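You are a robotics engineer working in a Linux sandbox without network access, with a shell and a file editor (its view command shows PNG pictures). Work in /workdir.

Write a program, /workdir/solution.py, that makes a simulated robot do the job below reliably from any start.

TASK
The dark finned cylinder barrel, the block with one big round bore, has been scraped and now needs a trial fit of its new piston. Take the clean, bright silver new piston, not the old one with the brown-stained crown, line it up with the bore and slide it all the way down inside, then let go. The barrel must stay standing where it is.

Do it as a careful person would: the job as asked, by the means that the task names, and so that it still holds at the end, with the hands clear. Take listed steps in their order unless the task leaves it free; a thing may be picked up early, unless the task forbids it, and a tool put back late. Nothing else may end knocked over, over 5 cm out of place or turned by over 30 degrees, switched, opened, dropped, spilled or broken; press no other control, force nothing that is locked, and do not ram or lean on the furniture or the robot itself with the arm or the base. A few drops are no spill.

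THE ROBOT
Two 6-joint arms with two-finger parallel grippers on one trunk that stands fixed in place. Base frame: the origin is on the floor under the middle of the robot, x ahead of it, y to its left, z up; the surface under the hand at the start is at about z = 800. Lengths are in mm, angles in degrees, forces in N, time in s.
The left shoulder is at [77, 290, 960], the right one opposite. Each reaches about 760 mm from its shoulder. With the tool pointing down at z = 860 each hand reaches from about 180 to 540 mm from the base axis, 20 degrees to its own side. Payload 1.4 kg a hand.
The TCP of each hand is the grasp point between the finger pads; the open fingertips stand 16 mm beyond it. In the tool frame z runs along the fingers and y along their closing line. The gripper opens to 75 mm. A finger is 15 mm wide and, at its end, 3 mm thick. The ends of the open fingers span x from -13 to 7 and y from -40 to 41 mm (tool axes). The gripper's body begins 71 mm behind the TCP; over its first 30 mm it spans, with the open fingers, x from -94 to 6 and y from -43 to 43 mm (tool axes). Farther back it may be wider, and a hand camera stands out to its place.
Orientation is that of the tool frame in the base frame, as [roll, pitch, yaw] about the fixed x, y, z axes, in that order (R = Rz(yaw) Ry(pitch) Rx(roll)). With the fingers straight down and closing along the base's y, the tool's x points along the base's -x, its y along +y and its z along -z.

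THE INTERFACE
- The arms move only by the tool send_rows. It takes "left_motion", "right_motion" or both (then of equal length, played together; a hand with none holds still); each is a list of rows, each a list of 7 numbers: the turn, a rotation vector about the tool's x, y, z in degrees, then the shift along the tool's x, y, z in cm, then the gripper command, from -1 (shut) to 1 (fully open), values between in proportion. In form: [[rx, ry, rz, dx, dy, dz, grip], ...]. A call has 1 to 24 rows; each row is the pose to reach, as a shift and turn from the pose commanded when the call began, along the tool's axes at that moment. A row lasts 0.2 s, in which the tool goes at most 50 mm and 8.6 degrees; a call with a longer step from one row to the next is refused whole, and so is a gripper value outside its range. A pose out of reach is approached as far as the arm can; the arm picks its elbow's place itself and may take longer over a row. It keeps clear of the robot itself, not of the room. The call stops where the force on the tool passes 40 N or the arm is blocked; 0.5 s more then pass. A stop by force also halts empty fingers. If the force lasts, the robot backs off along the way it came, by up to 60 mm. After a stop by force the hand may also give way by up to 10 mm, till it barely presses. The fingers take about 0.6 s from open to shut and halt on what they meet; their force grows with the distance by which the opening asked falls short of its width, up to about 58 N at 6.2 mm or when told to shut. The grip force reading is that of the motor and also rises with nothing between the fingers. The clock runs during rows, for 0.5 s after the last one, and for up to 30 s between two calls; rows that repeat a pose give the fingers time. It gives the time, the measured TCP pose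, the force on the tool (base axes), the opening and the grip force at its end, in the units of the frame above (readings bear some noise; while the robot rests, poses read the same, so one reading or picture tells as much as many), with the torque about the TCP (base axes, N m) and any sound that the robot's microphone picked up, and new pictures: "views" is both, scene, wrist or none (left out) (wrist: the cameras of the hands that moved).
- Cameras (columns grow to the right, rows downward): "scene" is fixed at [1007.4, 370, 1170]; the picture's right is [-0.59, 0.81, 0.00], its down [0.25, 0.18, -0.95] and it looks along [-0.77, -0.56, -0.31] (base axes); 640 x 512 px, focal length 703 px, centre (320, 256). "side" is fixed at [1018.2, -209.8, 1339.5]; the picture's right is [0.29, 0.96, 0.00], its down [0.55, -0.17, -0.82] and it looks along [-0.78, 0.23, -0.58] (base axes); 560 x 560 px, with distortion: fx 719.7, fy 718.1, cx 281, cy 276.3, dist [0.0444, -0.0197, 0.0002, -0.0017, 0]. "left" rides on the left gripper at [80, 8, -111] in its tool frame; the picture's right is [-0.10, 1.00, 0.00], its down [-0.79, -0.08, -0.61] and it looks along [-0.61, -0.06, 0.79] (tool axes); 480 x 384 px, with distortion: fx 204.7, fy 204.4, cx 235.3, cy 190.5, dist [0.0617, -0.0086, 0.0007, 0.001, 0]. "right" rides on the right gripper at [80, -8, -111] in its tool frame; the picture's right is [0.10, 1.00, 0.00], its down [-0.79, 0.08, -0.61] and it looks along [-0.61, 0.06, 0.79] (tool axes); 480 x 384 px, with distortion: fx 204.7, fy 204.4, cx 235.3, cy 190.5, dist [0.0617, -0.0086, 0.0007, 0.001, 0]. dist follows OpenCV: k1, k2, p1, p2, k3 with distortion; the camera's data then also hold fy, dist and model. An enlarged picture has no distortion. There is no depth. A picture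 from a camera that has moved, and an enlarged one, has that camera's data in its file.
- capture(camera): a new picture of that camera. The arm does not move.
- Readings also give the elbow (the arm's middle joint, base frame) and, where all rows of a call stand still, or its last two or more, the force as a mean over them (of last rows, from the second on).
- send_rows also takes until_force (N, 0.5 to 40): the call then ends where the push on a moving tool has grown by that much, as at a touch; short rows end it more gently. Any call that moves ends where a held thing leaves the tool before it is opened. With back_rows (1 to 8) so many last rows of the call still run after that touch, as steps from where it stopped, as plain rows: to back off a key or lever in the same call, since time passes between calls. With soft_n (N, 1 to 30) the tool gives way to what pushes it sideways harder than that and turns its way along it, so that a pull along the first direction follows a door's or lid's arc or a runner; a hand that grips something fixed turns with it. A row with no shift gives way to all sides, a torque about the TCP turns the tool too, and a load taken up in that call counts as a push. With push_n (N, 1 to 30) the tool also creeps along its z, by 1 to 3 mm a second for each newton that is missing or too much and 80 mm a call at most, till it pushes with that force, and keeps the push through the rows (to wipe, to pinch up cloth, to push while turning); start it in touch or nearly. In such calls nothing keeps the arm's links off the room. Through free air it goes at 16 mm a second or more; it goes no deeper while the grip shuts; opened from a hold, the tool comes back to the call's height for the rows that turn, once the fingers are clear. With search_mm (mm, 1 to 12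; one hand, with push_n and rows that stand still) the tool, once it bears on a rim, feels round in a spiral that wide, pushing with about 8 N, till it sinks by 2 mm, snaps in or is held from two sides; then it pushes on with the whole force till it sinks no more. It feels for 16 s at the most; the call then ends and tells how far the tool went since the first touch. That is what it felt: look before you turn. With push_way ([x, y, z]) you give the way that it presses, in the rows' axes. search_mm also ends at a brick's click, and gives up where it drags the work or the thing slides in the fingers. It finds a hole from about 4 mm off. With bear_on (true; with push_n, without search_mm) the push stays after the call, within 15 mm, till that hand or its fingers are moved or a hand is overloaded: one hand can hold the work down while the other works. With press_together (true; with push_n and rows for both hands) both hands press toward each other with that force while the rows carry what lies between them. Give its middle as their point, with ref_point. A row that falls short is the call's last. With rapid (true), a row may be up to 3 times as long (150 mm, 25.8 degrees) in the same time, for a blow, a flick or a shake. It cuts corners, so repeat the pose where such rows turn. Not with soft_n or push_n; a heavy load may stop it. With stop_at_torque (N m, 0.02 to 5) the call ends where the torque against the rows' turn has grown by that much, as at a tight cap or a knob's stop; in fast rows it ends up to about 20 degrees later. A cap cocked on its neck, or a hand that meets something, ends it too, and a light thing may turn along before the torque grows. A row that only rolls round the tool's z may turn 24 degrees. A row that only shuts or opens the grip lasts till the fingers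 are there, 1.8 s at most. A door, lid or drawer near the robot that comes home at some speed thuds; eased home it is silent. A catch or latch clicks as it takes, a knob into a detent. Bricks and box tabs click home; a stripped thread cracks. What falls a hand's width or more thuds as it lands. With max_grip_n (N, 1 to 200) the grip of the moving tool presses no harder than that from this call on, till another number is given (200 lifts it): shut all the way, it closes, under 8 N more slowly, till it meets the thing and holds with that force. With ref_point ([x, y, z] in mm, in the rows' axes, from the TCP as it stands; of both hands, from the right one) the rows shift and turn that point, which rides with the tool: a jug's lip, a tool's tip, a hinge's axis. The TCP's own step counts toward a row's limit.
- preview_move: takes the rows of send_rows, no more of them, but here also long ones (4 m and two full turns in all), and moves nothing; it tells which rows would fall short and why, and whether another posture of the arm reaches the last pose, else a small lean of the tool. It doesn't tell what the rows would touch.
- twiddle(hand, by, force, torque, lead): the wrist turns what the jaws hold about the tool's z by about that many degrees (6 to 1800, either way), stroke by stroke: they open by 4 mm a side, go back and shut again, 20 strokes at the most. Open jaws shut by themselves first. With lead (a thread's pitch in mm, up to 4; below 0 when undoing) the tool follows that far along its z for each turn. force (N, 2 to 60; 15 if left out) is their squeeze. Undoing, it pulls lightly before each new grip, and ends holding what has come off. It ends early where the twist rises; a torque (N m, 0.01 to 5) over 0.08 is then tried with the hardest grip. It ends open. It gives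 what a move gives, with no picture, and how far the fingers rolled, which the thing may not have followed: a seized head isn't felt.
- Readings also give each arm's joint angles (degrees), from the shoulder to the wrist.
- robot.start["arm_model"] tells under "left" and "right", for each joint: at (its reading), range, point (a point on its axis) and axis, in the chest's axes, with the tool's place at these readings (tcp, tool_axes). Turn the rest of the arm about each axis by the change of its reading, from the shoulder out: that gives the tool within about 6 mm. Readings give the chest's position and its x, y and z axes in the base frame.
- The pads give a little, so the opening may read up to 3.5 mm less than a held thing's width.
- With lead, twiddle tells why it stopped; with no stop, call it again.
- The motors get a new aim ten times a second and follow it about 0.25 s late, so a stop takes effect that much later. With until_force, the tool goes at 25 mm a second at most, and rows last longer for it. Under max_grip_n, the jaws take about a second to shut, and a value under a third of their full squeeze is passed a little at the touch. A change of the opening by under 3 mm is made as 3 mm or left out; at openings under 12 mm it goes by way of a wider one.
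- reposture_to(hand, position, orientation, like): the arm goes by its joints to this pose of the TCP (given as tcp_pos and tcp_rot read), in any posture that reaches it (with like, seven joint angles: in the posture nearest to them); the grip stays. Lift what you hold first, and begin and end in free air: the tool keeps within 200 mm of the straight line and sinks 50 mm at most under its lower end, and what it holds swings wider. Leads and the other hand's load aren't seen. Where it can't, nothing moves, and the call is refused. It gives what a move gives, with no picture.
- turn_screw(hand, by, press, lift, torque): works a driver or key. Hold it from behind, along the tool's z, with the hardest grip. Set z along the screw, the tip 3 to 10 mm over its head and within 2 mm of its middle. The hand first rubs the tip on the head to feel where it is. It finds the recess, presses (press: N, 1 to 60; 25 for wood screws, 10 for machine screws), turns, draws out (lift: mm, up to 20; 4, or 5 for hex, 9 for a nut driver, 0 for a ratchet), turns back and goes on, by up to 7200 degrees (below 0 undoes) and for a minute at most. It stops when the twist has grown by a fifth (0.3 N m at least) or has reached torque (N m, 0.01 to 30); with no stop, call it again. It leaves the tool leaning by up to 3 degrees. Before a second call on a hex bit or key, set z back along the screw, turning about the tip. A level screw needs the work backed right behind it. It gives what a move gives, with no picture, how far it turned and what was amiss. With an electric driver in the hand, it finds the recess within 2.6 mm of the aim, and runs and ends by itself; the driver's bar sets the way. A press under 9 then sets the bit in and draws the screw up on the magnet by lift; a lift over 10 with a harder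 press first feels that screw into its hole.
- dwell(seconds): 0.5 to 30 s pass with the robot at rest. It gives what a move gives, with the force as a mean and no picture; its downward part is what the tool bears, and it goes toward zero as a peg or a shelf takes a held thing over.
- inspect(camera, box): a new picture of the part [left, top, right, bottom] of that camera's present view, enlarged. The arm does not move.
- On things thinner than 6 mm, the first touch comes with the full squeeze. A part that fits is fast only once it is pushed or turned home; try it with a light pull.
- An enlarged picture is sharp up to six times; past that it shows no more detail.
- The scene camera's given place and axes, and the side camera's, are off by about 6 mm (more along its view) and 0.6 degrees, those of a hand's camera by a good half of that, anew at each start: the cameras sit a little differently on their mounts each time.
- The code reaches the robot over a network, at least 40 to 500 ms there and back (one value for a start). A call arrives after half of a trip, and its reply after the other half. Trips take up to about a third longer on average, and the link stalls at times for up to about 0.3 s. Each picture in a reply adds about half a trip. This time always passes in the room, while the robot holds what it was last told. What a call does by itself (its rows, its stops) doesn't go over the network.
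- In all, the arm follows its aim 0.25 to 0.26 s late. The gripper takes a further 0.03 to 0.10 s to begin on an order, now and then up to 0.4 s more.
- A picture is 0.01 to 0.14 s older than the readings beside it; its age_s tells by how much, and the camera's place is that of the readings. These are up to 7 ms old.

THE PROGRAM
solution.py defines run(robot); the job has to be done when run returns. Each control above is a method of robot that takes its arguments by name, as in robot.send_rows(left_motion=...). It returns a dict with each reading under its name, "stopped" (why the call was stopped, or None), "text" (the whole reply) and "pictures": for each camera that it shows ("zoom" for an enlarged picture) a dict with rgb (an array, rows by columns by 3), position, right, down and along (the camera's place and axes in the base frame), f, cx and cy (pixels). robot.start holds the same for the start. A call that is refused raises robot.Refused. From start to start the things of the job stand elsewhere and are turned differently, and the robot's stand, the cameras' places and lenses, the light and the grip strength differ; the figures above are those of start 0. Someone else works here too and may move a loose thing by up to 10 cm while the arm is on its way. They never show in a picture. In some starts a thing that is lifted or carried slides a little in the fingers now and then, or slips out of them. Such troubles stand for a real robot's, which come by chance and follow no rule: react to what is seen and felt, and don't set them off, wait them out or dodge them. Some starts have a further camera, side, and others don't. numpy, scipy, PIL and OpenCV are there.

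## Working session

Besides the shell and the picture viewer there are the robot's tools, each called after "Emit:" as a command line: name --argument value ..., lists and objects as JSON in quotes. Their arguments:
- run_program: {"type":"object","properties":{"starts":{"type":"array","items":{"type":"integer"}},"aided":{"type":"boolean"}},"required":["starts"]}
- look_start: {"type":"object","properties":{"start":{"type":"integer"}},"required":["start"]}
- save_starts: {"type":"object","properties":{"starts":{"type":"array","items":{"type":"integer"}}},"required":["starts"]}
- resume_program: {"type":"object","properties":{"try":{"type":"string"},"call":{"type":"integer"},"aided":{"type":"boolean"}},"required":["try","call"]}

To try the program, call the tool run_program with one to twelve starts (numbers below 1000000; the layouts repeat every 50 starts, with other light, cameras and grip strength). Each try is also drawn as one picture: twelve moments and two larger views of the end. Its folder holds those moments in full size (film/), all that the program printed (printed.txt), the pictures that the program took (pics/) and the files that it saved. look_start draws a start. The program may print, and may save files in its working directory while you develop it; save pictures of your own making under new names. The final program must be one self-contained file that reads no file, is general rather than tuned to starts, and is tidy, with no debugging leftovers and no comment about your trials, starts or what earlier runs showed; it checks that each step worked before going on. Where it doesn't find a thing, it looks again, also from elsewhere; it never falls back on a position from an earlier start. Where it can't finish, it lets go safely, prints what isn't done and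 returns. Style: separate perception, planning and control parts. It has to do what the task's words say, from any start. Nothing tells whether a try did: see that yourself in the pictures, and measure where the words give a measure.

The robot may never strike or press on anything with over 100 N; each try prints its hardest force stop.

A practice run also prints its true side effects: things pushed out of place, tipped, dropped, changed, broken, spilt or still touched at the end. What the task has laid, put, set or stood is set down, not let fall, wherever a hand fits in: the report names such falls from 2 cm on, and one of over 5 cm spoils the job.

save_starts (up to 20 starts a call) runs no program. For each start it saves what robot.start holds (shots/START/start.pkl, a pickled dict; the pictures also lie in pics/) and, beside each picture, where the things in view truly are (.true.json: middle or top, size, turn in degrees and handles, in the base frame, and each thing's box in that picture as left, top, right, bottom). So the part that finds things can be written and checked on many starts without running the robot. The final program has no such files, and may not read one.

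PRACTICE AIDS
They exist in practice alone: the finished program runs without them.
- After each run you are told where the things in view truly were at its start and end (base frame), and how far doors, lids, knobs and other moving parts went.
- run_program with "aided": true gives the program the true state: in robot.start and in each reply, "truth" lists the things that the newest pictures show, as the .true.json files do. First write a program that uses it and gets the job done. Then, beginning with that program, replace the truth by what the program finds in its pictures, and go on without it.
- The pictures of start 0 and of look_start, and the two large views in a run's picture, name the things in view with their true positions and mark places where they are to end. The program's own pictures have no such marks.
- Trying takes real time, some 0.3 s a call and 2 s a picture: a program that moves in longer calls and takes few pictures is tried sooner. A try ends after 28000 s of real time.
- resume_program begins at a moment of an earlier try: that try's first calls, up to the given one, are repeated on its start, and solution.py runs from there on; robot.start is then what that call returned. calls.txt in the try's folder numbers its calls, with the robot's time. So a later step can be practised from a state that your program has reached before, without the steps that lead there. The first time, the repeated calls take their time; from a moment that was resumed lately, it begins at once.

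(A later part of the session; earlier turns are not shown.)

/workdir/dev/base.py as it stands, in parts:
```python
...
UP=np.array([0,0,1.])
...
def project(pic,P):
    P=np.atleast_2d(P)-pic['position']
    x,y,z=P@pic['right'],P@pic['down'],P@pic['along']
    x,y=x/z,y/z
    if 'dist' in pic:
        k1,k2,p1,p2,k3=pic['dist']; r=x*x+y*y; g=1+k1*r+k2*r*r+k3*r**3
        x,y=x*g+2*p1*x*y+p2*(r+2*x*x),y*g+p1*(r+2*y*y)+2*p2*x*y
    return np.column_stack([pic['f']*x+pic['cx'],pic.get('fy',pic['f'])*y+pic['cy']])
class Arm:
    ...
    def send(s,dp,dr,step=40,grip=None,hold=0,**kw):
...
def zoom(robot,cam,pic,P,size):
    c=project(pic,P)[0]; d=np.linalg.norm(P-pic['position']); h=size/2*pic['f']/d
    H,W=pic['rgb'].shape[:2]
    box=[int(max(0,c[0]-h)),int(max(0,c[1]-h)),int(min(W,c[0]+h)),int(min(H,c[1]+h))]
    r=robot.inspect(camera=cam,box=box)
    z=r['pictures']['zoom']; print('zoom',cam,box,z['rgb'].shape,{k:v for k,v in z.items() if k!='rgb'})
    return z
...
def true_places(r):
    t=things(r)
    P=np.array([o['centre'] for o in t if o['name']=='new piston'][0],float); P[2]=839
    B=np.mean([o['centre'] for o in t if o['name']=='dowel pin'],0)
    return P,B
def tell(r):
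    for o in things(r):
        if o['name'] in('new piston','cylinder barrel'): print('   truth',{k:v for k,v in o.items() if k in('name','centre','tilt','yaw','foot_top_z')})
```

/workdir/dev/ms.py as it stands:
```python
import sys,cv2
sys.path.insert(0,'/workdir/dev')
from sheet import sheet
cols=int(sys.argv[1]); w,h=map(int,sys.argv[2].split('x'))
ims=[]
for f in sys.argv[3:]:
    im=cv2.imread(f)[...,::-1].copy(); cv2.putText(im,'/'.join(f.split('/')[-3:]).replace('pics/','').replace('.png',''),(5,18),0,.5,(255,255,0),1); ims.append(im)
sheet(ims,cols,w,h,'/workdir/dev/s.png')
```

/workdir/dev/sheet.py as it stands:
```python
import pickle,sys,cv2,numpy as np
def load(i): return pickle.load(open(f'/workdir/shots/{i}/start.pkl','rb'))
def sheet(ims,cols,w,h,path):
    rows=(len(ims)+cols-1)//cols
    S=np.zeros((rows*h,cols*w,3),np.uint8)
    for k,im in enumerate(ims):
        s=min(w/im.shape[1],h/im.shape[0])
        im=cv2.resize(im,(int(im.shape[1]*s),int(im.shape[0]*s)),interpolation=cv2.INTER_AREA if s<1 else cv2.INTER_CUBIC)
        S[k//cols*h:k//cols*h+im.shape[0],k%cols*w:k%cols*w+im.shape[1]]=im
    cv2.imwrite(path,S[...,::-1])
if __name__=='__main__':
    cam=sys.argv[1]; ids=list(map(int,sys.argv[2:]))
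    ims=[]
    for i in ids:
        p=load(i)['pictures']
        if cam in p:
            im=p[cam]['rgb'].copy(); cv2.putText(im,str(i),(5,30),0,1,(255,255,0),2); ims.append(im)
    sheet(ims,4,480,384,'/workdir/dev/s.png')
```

```bash
cd /workdir; cat $(ls -d runs/* | tail -1)/printed.txt
```

```text
dwell [533.4  36.2 958.8] [-4.  -2.9 -3.1]
dwell [533.4  36.3 958.9] [-3.5 -3.6 -2.5]
dwell [533.4  36.4 959. ] [-3.7 -3.6 -2.7]
u 2 [1.9 0.2 3.6] [-0.  -0.4 -0. ] [-6.5 -1.  -2.5]
u 4 [4.3 0.3 4.3] [-0.  -0.4 -0. ] [-12.6  -0.6  -4.3]
u 6 [6.5 0.1 4.7] [-0.  -0.5  0. ] [-6.3 -0.9 -3.7]
u 8 [ 8.9 -0.1  5. ] [-0.  -0.5  0. ] [-7.3  0.1 -2.1]
u 10 [11.  -0.   4.2] [-0.  -0.5  0. ] [-7.4 -0.1 -2.9]
u 8 [10.7  0.3  4.3] [-0.  -0.5  0.1] [ 0.3  0.2 -0.4]
u 6 [9.5 0.3 1.8] [-0.  -0.2  0.1] [ 3.2 -0.7  0.8]
u 4 [ 5.7 -0.3 -5.9] [ 0.   0.8 -0. ] [-2.8  0.7 -1.5]
u 2 [ 4.2  0.4 -6.6] [0.  0.9 0.1] [ 6.5 -0.5 -0.3]
u 0 [ 2.2  0.5 -7.2] [0.  1.  0.1] [ 7.  -0.6  0.8]
u -2 [ 0.1  0.9 -6.4] [0.  1.  0.1] [ 7.8 -0.7 -0.9]
u -4 [-2.3  0.6 -7. ] [0.  1.1 0.1] [ 6.9 -0.7 -0.1]
u -6 [-5.2  0.5 -7. ] [0.  1.1 0.1] [10.5 -0.4  0.2]
u -8 [-6.5  0.4 -6.2] [0.  1.1 0.1] [ 8.8 -1.   1.3]
u -10 [-7.6  0.6 -6.7] [0.  1.1 0.1] [6.2 0.  0.4]
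u -8 [-7.4  0.8 -6.8] [0.  1.1 0.1] [ 3.1 -1.5 -0.5]
u -6 [-6.4  0.8 -5.1] [0.  0.9 0.1] [-4.2  0.1 -4.2]
u -4 [-3.   0.9  0.9] [-0.  -0.   0.1] [-5.3 -0.2 -3. ]
u -2 [-1.4  0.9  4. ] [-0.  -0.3  0.1] [-6.3 -0.3 -2.1]
u 0 [1.3 0.9 4.9] [-0.  -0.4  0.1] [-11.6  -0.5  -4.2]
v 2 [-0.1  0.4  0.2] [-0.  -0.1 -0. ] [-5.  -0.6 -1.5]
v 4 [0.1 3.  0.1] [-0.1 -0.1  0.1] [-4.2 -0.9 -2.8]
v 6 [-0.2  4.7  0. ] [-0.1 -0.   0.1] [-8. -1. -3.]
v 8 [-0.3  7.1  0.2] [-0.1 -0.   0.1] [-6.6 -0.4 -2.4]
v 10 [-0.2  8.9  0.2] [-0.1 -0.1  0.1] [-6.7 -0.7 -2.6]
v 8 [-0.2  8.4  0.1] [-0.1 -0.1  0.1] [-3.1 -0.5 -1.8]
v 6 [-0.1  7.4  0.1] [-0.1 -0.1  0. ] [-4.7 -0.8 -1.3]
v 4 [-0.1  6.4  0.2] [-0.1 -0.1 -0.1] [-3.6 -1.2 -1.9]
v 2 [-0.2  5.3 -0.1] [-0.1  0.  -0.2] [-5.6  0.6 -2.2]
v 0 [-0.2  3.7 -0.2] [ 0.   0.  -0.2] [-4.6  0.8 -0.7]
v -2 [-0.4  1.4  0.2] [ 0.  -0.  -0.3] [-5.1 -0.3 -2.9]
v -4 [ 0.  -1.   0.1] [ 0.  -0.  -0.3] [-5.9 -0.  -2.9]
v -6 [ 0.1 -2.3  0.1] [ 0.  -0.  -0.3] [-6.1  0.8 -1.4]
v -8 [ 0.2 -4.9  0.3] [ 0.  -0.  -0.4] [-2.4  1.2 -1.7]
v -10 [-0.1 -6.7  0. ] [ 0.  -0.  -0.4] [-2.6  0.4 -1.1]
v -8 [-0.  -6.4  0. ] [ 0.  -0.  -0.4] [-5.4  0.3 -2.3]
v -6 [ 0.1 -5.7 -0.1] [ 0.  -0.  -0.3] [-4.9  0.3 -1.6]
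v -4 [ 0.3 -4.5  0.1] [ 0.   0.  -0.2] [-6.  -0.3 -1.3]
v -2 [ 0.2 -3.8  0. ] [ 0.   0.  -0.2] [-3.  -0.4 -0.8]
v 0 [ 0.  -1.9 -0.1] [-0.1  0.  -0.1] [-4.9 -0.4 -0.8]
z 2 [-0.1  1.1  0.1] [ 0.  -0.   0.1] [-2.6  0.5 -1.3]
z 4 [-0.   1.1  2.7] [-0.   0.1  0.1] [-6.9 -0.6 -2.6]
z 6 [-0.6  1.2  2.5] [-0.   0.2  0.1] [-5.1 -1.  -2.6]
z 8 [-0.2  1.3  5. ] [-0.   0.2  0.1] [-5.5 -1.  -3.5]
z 10 [-0.1  1.3  7.2] [-0.   0.1  0.1] [-4.  -0.4 -3. ]
z 8 [-0.2  1.3  7. ] [-0.   0.1  0.1] [-0.4 -0.8 -1.1]
z 6 [-0.5  1.2  6.3] [-0.   0.2  0.1] [ 2.3 -0.4  1.2]
z 4 [-1.   1.1  4.2] [-0.   0.3  0.1] [7.  0.4 2.4]
z 2 [-1.1  1.7  2.9] [-0.   0.4  0.1] [-2.2  0.5 -0.7]
z 0 [-0.1  1.6  3.3] [ 0.  -0.   0.1] [ 1.5 -0.5  1.4]
z -2 [0.1 1.5 2. ] [ 0.  -0.   0.1] [ 0.5 -0.5  1.4]
z -4 [-0.3  1.5  1. ] [ 0.  -0.   0.1] [ 0.3 -0.2  0.3]
z -6 [ 0.   1.9 -1.4] [ 0.  -0.1  0.1] [1.2 0.3 1.6]
z -8 [-0.8  2.  -6.1] [-0.   0.1  0.1] [ 1.9 -0.6  1.3]
z -10 [-1.   2.1 -7.8] [-0.   0.1  0.1] [ 1.1 -0.4  0.6]
z -8 [-0.9  2.1 -7.9] [-0.   0.1  0.1] [-0.1 -0.   0.2]
z -6 [-0.8  2.2 -7.8] [-0.   0.1  0.1] [-3.1  0.4 -1.4]
z -4 [-1.1  2.2 -8. ] [-0.   0.3  0.1] [-6.  -1.3 -2.2]
z -2 [ 0.3  1.4 -3.3] [ 0.  -0.   0.1] [-11.6  -0.2  -3.2]
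z 0 [ 0.7  2.2 -0.8] [ 0.  -0.   0.1] [-6.7 -0.1 -2. ]
```

```bash
cd /workdir; cat > dev/e3.py <<'E'
def short(r,h='right'):
    print('\n'.join(l for l in r['text'].split('\n') if not l.startswith(('left','chest','right_elbow','right_joint','right joints'))))
def run(robot):
    s=robot.start
    A=Arm(robot,'right'); A.grip=-1
    Z=np.zeros(3); B=np.array([534,37,888.])
    P,_=true_places(s)
    for k in range(3):
        d=B-P; d[2]=0
        A.send(d,Z); r=robot.capture(camera='right'); P,_=true_places(r); tell(r)
        if np.abs(B-P)[:2].max()<=1: break
    for cam in('scene','side'):
        zoom(robot,cam,robot.capture(camera=cam)['pictures'][cam],B+[0,0,20],110)
    way=(A.cR.T@-UP).tolist()
    r=A.send(Z,Z,hold=7,push_n=5,push_way=way,views='wrist'); short(r); tell(r)
    r=A.send(Z,Z,hold=3,push_n=8,push_way=way,search_mm=5,views='wrist'); short(r); tell(r)
    for cam in('scene','side'):
        zoom(robot,cam,robot.capture(camera=cam)['pictures'][cam],B+[0,0,20],110)
    r=A.send(Z,Z,grip=0.6,hold=3,views='wrist'); short(r); tell(r)
    r=robot.dwell(seconds=2); r=robot.capture(camera='right'); tell(r)
    r=A.send(UP*60,Z,views='both'); short(r); tell(r)
E
cat dev/base.py dev/e3.py > solution.py
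```

```text
(no output)
```

Emit:
resume_program --try "runs/005_start0" --call 16 --aided true

```text
start 0: the program ran to its end; ended at 40 s after 20 calls; force stops 0; side effects: new piston is still touched; picture: runs/007_start0/film.png
truly, at the start (base frame, mm): new piston middle [606.0, -123.0, 820.0], turned 175.0 degrees; dowel pin middle [505.0, 16.0, 888.0], turned 174.0 degrees; cylinder barrel middle [531.0, 28.0, 844.0], turned 174.0 degrees; dowel pin middle [563.0, 58.0, 888.0], turned 174.0 degrees; air filter box middle [684.0, 338.0, 843.0], turned -90.0 degrees
truly, at the end (base frame, mm): new piston middle [524.0, 53.0, 908.0], turned -171.0 degrees; dowel pin middle [505.0, 16.0, 888.0], turned 175.0 degrees; cylinder barrel middle [531.0, 28.0, 844.0], turned 175.0 degrees; dowel pin middle [562.0, 59.0, 888.0], turned 175.0 degrees; petrol bottle middle [782.0, -71.0, 843.0], turned 149.0 degrees; bottle cap middle [847.0, 38.0, 843.0], turned 149.0 degrees; air filter box middle [684.0, 338.0, 843.0], turned -90.0 degrees
opening: 0.0
right_finger_force: 28.9
   truth {'name': 'new piston', 'centre': [526.0, 50.0, 908.0], 'yaw': -170.0, 'tilt': 0, 'foot_top_z': [888.0, 927.0]}
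   truth {'name': 'cylinder barrel', 'centre': [531.0, 28.0, 844.0], 'yaw': 174.0, 'tilt': 0, 'foot_top_z': [800.0, 888.0]}
t: 33.7
right_tcp_pos: [580.9, 12.8, 887.2]
right_tcp_rot: [-179.1, 53.7, -144.1]
right_contact_force: [1.2, 0.8, 5.5]
right_mean force: [0.52, 0.71, 5.1]
right_wrist_torque: [0.0, 0.04, -0.06]
right_opening: 0.0
right_finger_force: 28.8
   truth {'name': 'new piston', 'centre': [526.0, 50.0, 908.0], 'yaw': -170.0, 'tilt': 0, 'foot_top_z': [888.0, 928.0]}
   truth {'name': 'cylinder barrel', 'centre': [531.0, 27.0, 844.0], 'yaw': 175.0, 'tilt': 0, 'foot_top_z': [800.0, 888.0]}
zoom scene [272, 272, 394, 394] (512, 640, 3) {'position': array([1007.4,  370. , 1170. ]), 'right': array([-0.5919,  0.806 ,  0.    ]), 'down': array([ 0.2499,  0.1835, -0.9507]), 'along': array([-0.7663, -0.5627, -0.3101]), 'f': 2951.8, 'cx': 265.4, 'cy': -67.1, 'age_s': 0.069}
zoom side [327, 264, 441, 378] (560, 560, 3) {'position': array([1018.2, -209.8, 1339.5]), 'right': array([0.2853, 0.9584, 0.    ]), 'down': array([ 0.5542, -0.165 , -0.8159]), 'along': array([-0.782 ,  0.2328, -0.5782]), 'f': 3529.7, 'cx': -224.8, 'cy': 60.3, 'age_s': 0.093}
t: 36.1
right_tcp_pos: [591.3, -3.5, 886.7]
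right_tcp_rot: [-176.6, 53.8, -144.5]
right_contact_force: [2.9, -1.4, 5.0]
right_mean force: [2.97, -0.9, 5.25]
right_wrist_torque: [0.06, 0.13, 0.0]
right_opening: 59.3
right_finger_force: 0.0
   truth {'name': 'new piston', 'centre': [526.0, 50.0, 908.0], 'yaw': -168.0, 'tilt': 0, 'foot_top_z': [888.0, 928.0]}
   truth {'name': 'cylinder barrel', 'centre': [531.0, 28.0, 844.0], 'yaw': 176.0, 'tilt': 0, 'foot_top_z': [800.0, 888.0]}
   truth {'name': 'new piston', 'centre': [526.0, 50.0, 908.0], 'yaw': -168.0, 'tilt': 0, 'foot_top_z': [888.0, 928.0]}
   truth {'name': 'cylinder barrel', 'centre': [531.0, 28.0, 844.0], 'yaw': 176.0, 'tilt': 0, 'foot_top_z': [800.0, 888.0]}
t: 39.9
right_tcp_pos: [559.1, -8.4, 887.3]
right_tcp_rot: [-179.6, 43.9, -145.1]
right_contact_force: [-3.2, -2.4, -2.2]
right_wrist_torque: [0.01, -0.11, -0.04]
right_opening: 59.6
right_finger_force: 0.1
   truth {'name': 'new piston', 'centre': [524.0, 53.0, 908.0], 'yaw': -171.0, 'tilt': 0, 'foot_top_z': [888.0, 927.0]}
   truth {'name': 'cylinder barrel', 'centre': [531.0, 28.0, 844.0], 'yaw': 175.0, 'tilt': 0, 'foot_top_z': [800.0, 888.0]}
```

```bash
cd /workdir; grep -v ^zoom $(ls -d runs/* | tail -1)/printed.txt
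```

```text
   truth {'name': 'new piston', 'centre': [526.0, 50.0, 908.0], 'yaw': -170.0, 'tilt': 0, 'foot_top_z': [888.0, 927.0]}
   truth {'name': 'cylinder barrel', 'centre': [531.0, 28.0, 844.0], 'yaw': 174.0, 'tilt': 0, 'foot_top_z': [800.0, 888.0]}
   truth {'name': 'new piston', 'centre': [526.0, 50.0, 908.0], 'yaw': -170.0, 'tilt': 0, 'foot_top_z': [888.0, 927.0]}
   truth {'name': 'cylinder barrel', 'centre': [531.0, 28.0, 844.0], 'yaw': 174.0, 'tilt': 0, 'foot_top_z': [800.0, 888.0]}
   truth {'name': 'new piston', 'centre': [526.0, 50.0, 908.0], 'yaw': -170.0, 'tilt': 0, 'foot_top_z': [888.0, 927.0]}
   truth {'name': 'cylinder barrel', 'centre': [531.0, 28.0, 844.0], 'yaw': 174.0, 'tilt': 0, 'foot_top_z': [800.0, 888.0]}
t: 21.0
right_tcp_pos: [557.9, -0.6, 928.7]
right_tcp_rot: [179.9, 45.7, -144.8]
right_contact_force: [0.6, 1.2, 1.4]
right_mean force: [3.43, 2.37, 2.66]
right_wrist_torque: [-0.02, 0.06, -0.07]
right_opening: 0.0
right_finger_force: 28.9
   truth {'name': 'new piston', 'centre': [526.0, 50.0, 908.0], 'yaw': -170.0, 'tilt': 0, 'foot_top_z': [888.0, 927.0]}
   truth {'name': 'cylinder barrel', 'centre': [531.0, 28.0, 844.0], 'yaw': 174.0, 'tilt': 0, 'foot_top_z': [800.0, 888.0]}
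t: 33.7
right_tcp_pos: [580.9, 12.8, 887.2]
right_tcp_rot: [-179.1, 53.7, -144.1]
right_contact_force: [1.2, 0.8, 5.5]
right_mean force: [0.52, 0.71, 5.1]
right_wrist_torque: [0.0, 0.04, -0.06]
right_opening: 0.0
right_finger_force: 28.8
   truth {'name': 'new piston', 'centre': [526.0, 50.0, 908.0], 'yaw': -170.0, 'tilt': 0, 'foot_top_z': [888.0, 928.0]}
   truth {'name': 'cylinder barrel', 'centre': [531.0, 27.0, 844.0], 'yaw': 175.0, 'tilt': 0, 'foot_top_z': [800.0, 888.0]}
t: 36.1
right_tcp_pos: [591.3, -3.5, 886.7]
right_tcp_rot: [-176.6, 53.8, -144.5]
right_contact_force: [2.9, -1.4, 5.0]
right_mean force: [2.97, -0.9, 5.25]
right_wrist_torque: [0.06, 0.13, 0.0]
right_opening: 59.3
right_finger_force: 0.0
   truth {'name': 'new piston', 'centre': [526.0, 50.0, 908.0], 'yaw': -168.0, 'tilt': 0, 'foot_top_z': [888.0, 928.0]}
   truth {'name': 'cylinder barrel', 'centre': [531.0, 28.0, 844.0], 'yaw': 176.0, 'tilt': 0, 'foot_top_z': [800.0, 888.0]}
   truth {'name': 'new piston', 'centre': [526.0, 50.0, 908.0], 'yaw': -168.0, 'tilt': 0, 'foot_top_z': [888.0, 928.0]}
   truth {'name': 'cylinder barrel', 'centre': [531.0, 28.0, 844.0], 'yaw': 176.0, 'tilt': 0, 'foot_top_z': [800.0, 888.0]}
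t: 39.9
right_tcp_pos: [559.1, -8.4, 887.3]
right_tcp_rot: [-179.6, 43.9, -145.1]
right_contact_force: [-3.2, -2.4, -2.2]
right_wrist_torque: [0.01, -0.11, -0.04]
right_opening: 59.6
right_finger_force: 0.1
   truth {'name': 'new piston', 'centre': [524.0, 53.0, 908.0], 'yaw': -171.0, 'tilt': 0, 'foot_top_z': [888.0, 927.0]}
   truth {'name': 'cylinder barrel', 'centre': [531.0, 28.0, 844.0], 'yaw': 175.0, 'tilt': 0, 'foot_top_z': [800.0, 888.0]}
```

```bash
cd /workdir/runs/007_start0; cat calls.txt | tail -22; ls pics | grep png | tr '\n' ' '; cd pics;  python3 /workdir/dev/ms.py 3 480x400 $(ls *.png | tail -n +1 | head -9)
```

```text
15 14.0 s send_rows
16 15.5 s send_rows
17 16.4 s send_rows
18 16.4 s capture
19 17.3 s send_rows
20 17.4 s capture
21 18.2 s send_rows
22 18.3 s capture
23 18.4 s capture
24 18.5 s inspect
25 18.6 s capture
26 18.8 s inspect
27 21.0 s send_rows
28 33.7 s send_rows
29 33.8 s capture
30 34.0 s inspect
31 34.1 s capture
32 34.2 s inspect
33 36.1 s send_rows
34 38.7 s dwell
35 38.8 s capture
36 39.9 s send_rows
020_right.png 020_scene.png 022_right.png 024_right.png 026_right.png 027_scene.png 028_zoom.png 029_side.png 030_zoom.png 031_right.png 032_right.png 034_scene.png 035_zoom.png 036_side.png 037_zoom.png 038_right.png 040_right.png 042_right.png 042_scene.png 
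```

View /workdir/dev/s.png

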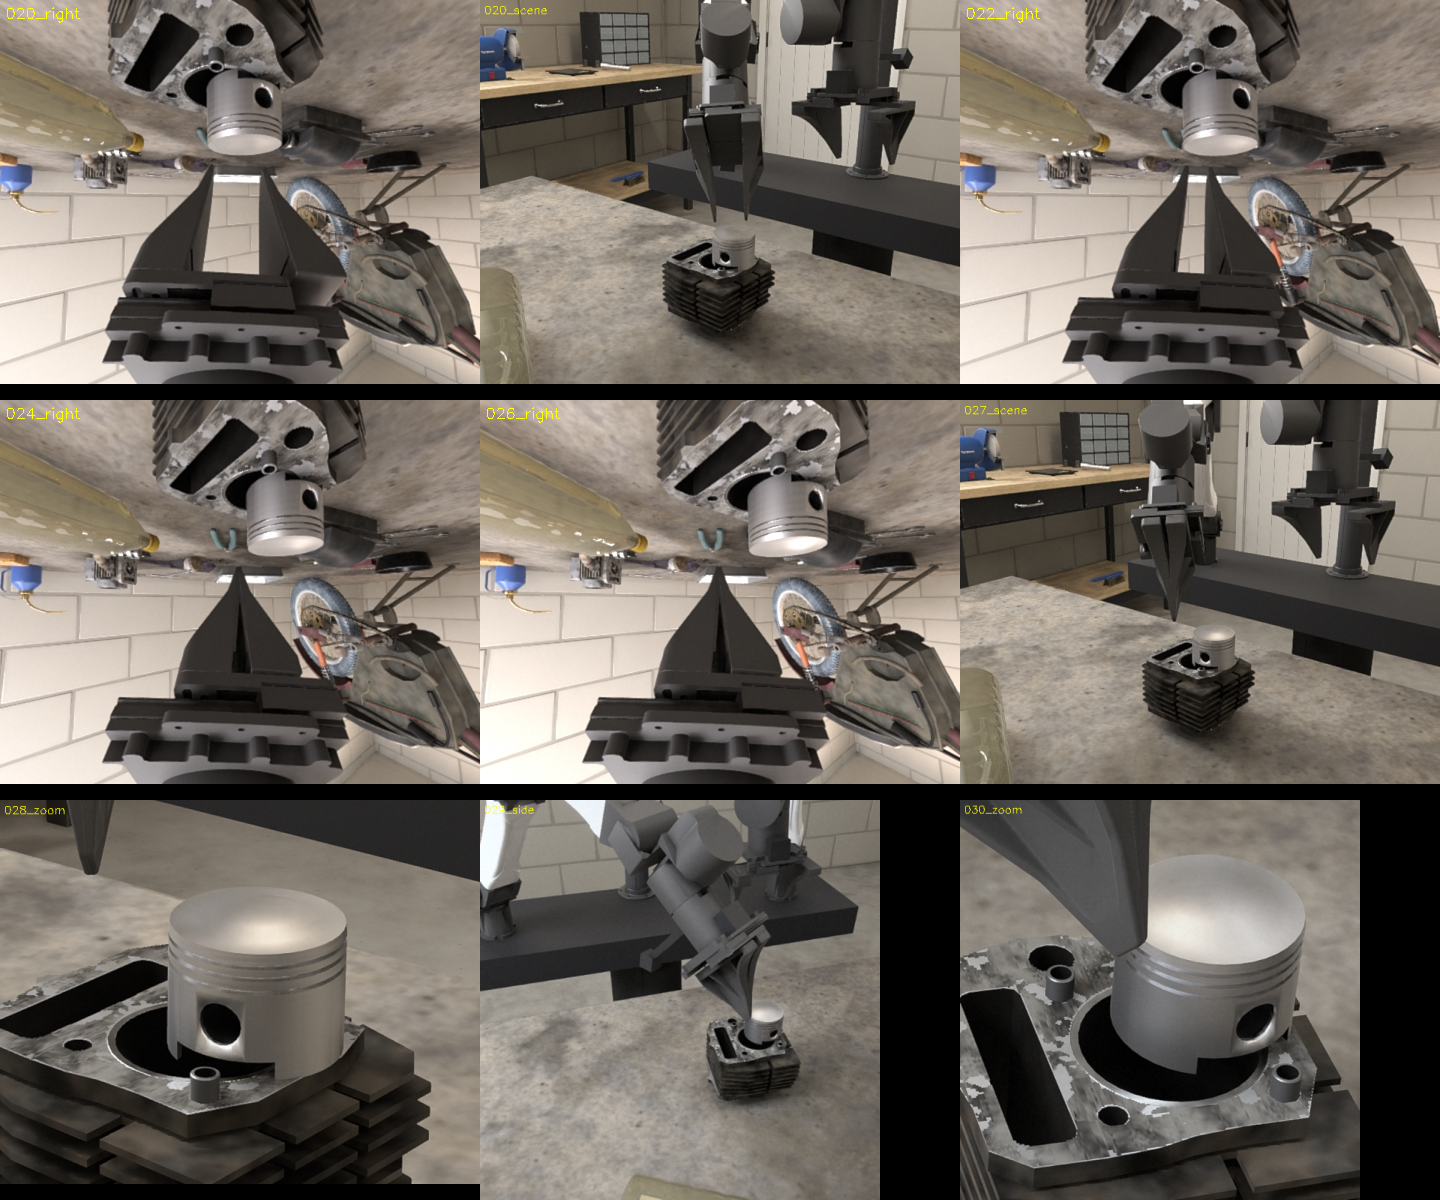

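```bash
cd /workdir; cat > dev/pio.py <<'E'
import json,cv2,numpy as np
def loadpic(path):
    p=json.load(open(path.replace('.png','.json')))
    for k in('position','right','down','along','dist'):
        if k in p: p[k]=np.array(p[k],float)
    p['rgb']=cv2.imread(path)[...,::-1].copy(); return p
E
python3 - <<'E'
import cv2,numpy as np
d='/workdir/runs/005_start0/pics/'
a=cv2.imread(d+'011_zoom.png')[40:270,100:330]; b=cv2.imread(d+'018_zoom.png')[30:300,90:360]
c=cv2.imread(d+'001_zoom.png')[40:420,60:440]; e=cv2.imread(d+'004_zoom.png')[90:290,200:440]
S=np.vstack([np.hstack([cv2.resize(x,(800,800),interpolation=cv2.INTER_CUBIC) for x in (a,b)]),np.hstack([cv2.resize(x,(800,700),interpolation=cv2.INTER_CUBIC) for x in (c,e)])])
cv2.imwrite('/workdir/dev/s.png',S)
E
```

```text
(no output)
```

View /workdir/dev/s.png

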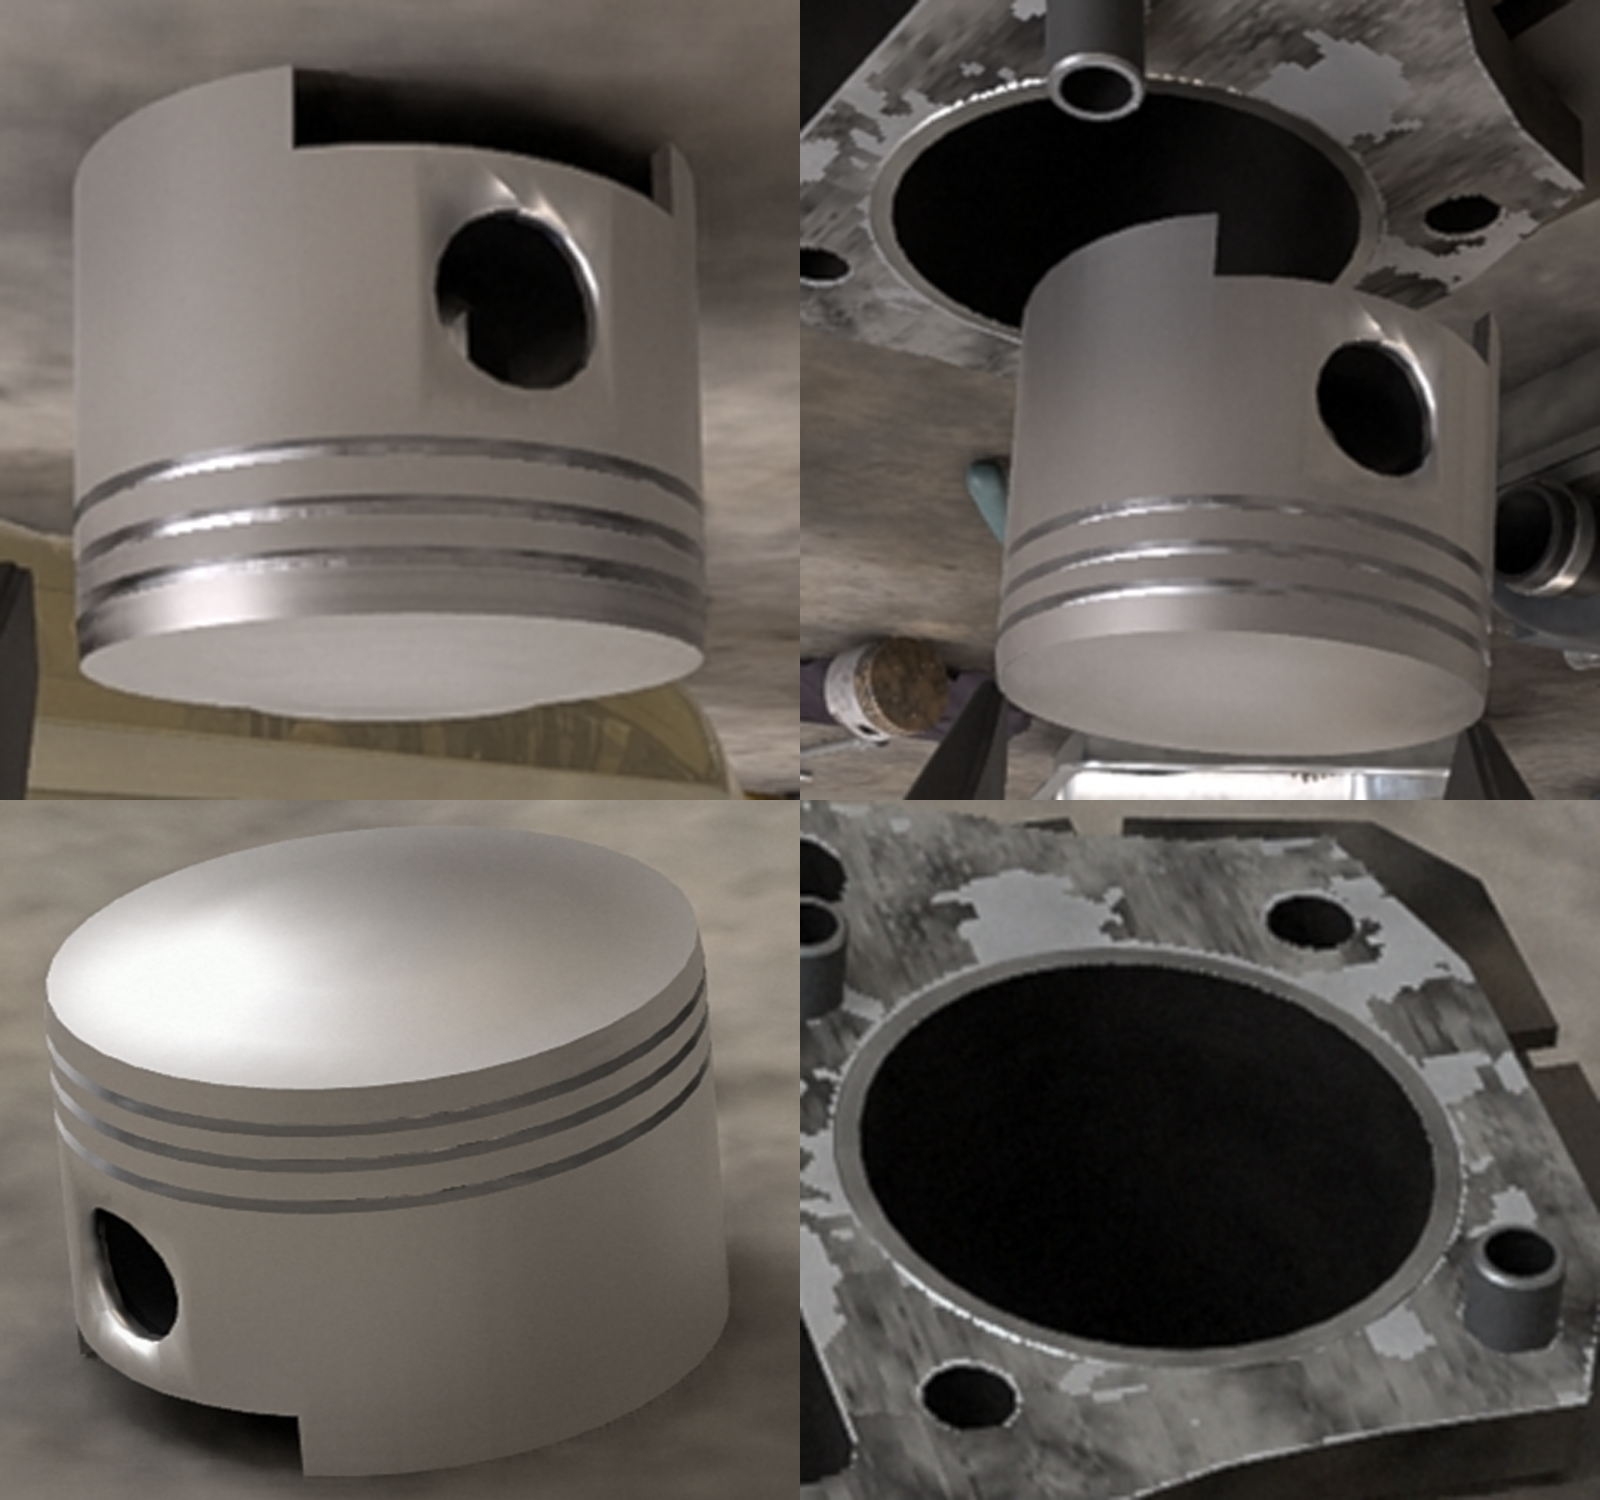

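```bash
cd /workdir; cat > dev/m1.py <<'E'
import sys; sys.path.insert(0,'/workdir/dev')
from base import *; from pio import *
from scipy.optimize import minimize, least_squares
from scipy.ndimage import map_coordinates, gaussian_filter
d='/workdir/runs/005_start0/pics/'
def frame(pic,c,a):
    v=pic['position']-c; e1=v-(v@a)*a; D=np.linalg.norm(e1); e1/=D; return e1,np.cross(a,e1),np.arccos(24.5/D)
def pts(pic,c,a,ph,h,r=24.5):
    e1,e2,_=frame(pic,c,a); ph,h=np.broadcast_arrays(ph,h)
    return c+r*(np.cos(ph)[...,None]*e1+np.sin(ph)[...,None]*e2)+h[...,None]*a
out=[]
for n in('001','003','007','011'):
    pic=loadpic(d+n+'_zoom.png'); g=pic['rgb'].astype(float)
    def curves(x):
        c=x[:3];a=np.array([x[3]/40,x[4]/40,1]);a/=np.linalg.norm(a); lim=frame(pic,c,a)[2]
        L=[pts(pic,c,a,np.linspace(-1.5,1.5,60),0.,24.35),pts(pic,c,a,lim,np.linspace(-14,-32,20)),pts(pic,c,a,-lim,np.linspace(-14,-32,20))]
        L+=[pts(pic,c,a,np.linspace(-np.pi,np.pi,100) if n!='011' else np.linspace(-2.2,2.2,80),0.,24.35)]
        return c,a,L
    def score(x,G):
        s=0
        for P in curves(x)[2]:
            u=project(pic,P); t=np.gradient(u,axis=0); t/=np.linalg.norm(t,axis=1)[:,None]
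            gx=map_coordinates(G[0],u[:,::-1].T,order=1);gy=map_coordinates(G[1],u[:,::-1].T,order=1)
            s+=np.sqrt(np.abs(gx*t[:,1]-gy*t[:,0])).sum()
        return -s
    gm=g.mean(2)
    G=[gaussian_filter(gm,2.5,order=o) for o in((0,1),(1,0))]
    M=np.array([pic['right'],pic['down'],pic['along']]); c0=np.array([606,-123,838.])
    D=np.linalg.norm(c0-pic['position'])
    guess={'001':(238,125),'003':(306,177),'007':(202,212),'011':(213,231)}[n]
    ray=M.T@np.array([(guess[0]-pic['cx'])/pic['f'],(guess[1]-pic['cy'])/pic['f'],1]); ray/=np.linalg.norm(ray)
    best=min((minimize(score,np.r_[pic['position']+ray*D*s,0,0],args=(G,),method='Powell') for s in(.96,.98,1,1.02)),key=lambda r:r.fun)
    G=[gaussian_filter(gm,1,order=o) for o in((0,1),(1,0))]
    x=minimize(score,best.x,args=(G,),method='Nelder-Mead',options=dict(initial_simplex=best.x+np.vstack([np.zeros(5),np.eye(5)*.5]),maxfev=2000)).x
    c,a,L=curves(x); print(n,c.round(1),np.degrees(a[:2]).round(1))
    ph,h=np.meshgrid(np.linspace(-1.35,1.35,300),np.arange(2,-42,-.1)); u=project(pic,pts(pic,c,a,ph,h).reshape(-1,3)).reshape(*ph.shape,2).astype(np.float32)
    U=cv2.remap(pic['rgb'],u[...,0],u[...,1],cv2.INTER_CUBIC)
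    prof=np.median(U.mean(2)[:,40:260],1); hh=h[:,0]
    from scipy.signal import find_peaks
    dp=np.gradient(gaussian_filter(prof,1)); print('  dn',hh[find_peaks(-dp,height=.7)[0]].round(1),'up',hh[find_peaks(dp,height=.7)[0]].round(1))
    dd=np.abs(np.gradient(U.mean(2),axis=0)).mean(1); print('  low',hh[find_peaks(dd*(hh<-30),prominence=.3)[0]].round(1))
    im=pic['rgb'].copy()
    for P in L:
        for q in project(pic,P): cv2.circle(im,tuple(np.round(q).astype(int)),1,(255,0,0),-1)
    out.append(np.vstack([cv2.resize(im,(450,380)),cv2.resize(U,(450,440))]))
cv2.imwrite('/workdir/dev/s.png',np.hstack(out)[...,::-1])
E
python3 dev/m1.py
```

```text
001 [ 620.9 -123.3  850.6] [-0.1  0.4]
  dn [  0.1  -3.4  -6.7 -10.7 -31.7 -37.6] up [  0.5  -0.4  -4.5  -8.  -11.9 -26.9 -38.8 -40.4 -40.7 -41.  -41.7]
  low [-31.9 -37.6]
003 [ 611.7 -120.2  850.1] [-0.1 -0.1]
  dn [  0.2  -3.4  -5.2  -6.8  -8.6 -10.7 -13.4 -31.6] up [ -0.3  -2.9  -4.7  -6.3  -7.3  -8.1 -10.2 -12.  -26.3 -31.  -32.1 -32.6
 -33.1 -33.6 -34.  -34.4 -35.1 -35.5 -36.5 -37.  -37.4 -38.1]
  low [-31.6 -37.3]
007 [ 600.4 -134.7  829.7] [-2.1  4.4]
  dn [  0.4  -3.1  -3.6  -7.1 -29.1 -38.5 -40.6] up [  0.9  -0.9  -2.6  -4.4  -6.6  -8.4 -30.8 -32.2 -33.  -33.5 -34.2 -34.7
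 -36.2 -36.9]
  low [-34.9 -38.3]
011 [ 603.  -133.9  831.2] [1.2 0.7]
  dn [  1.3  -0.6  -3.6  -4.   -7.7 -27.2 -27.6 -28.3 -29.1] up [ -0.2  -2.2  -3.2  -5.5  -6.8  -8.7 -24.5 -30.3 -30.9 -32.  -32.5 -33.3
 -34.1 -35.  -36. ]
  low [-32.2]
```

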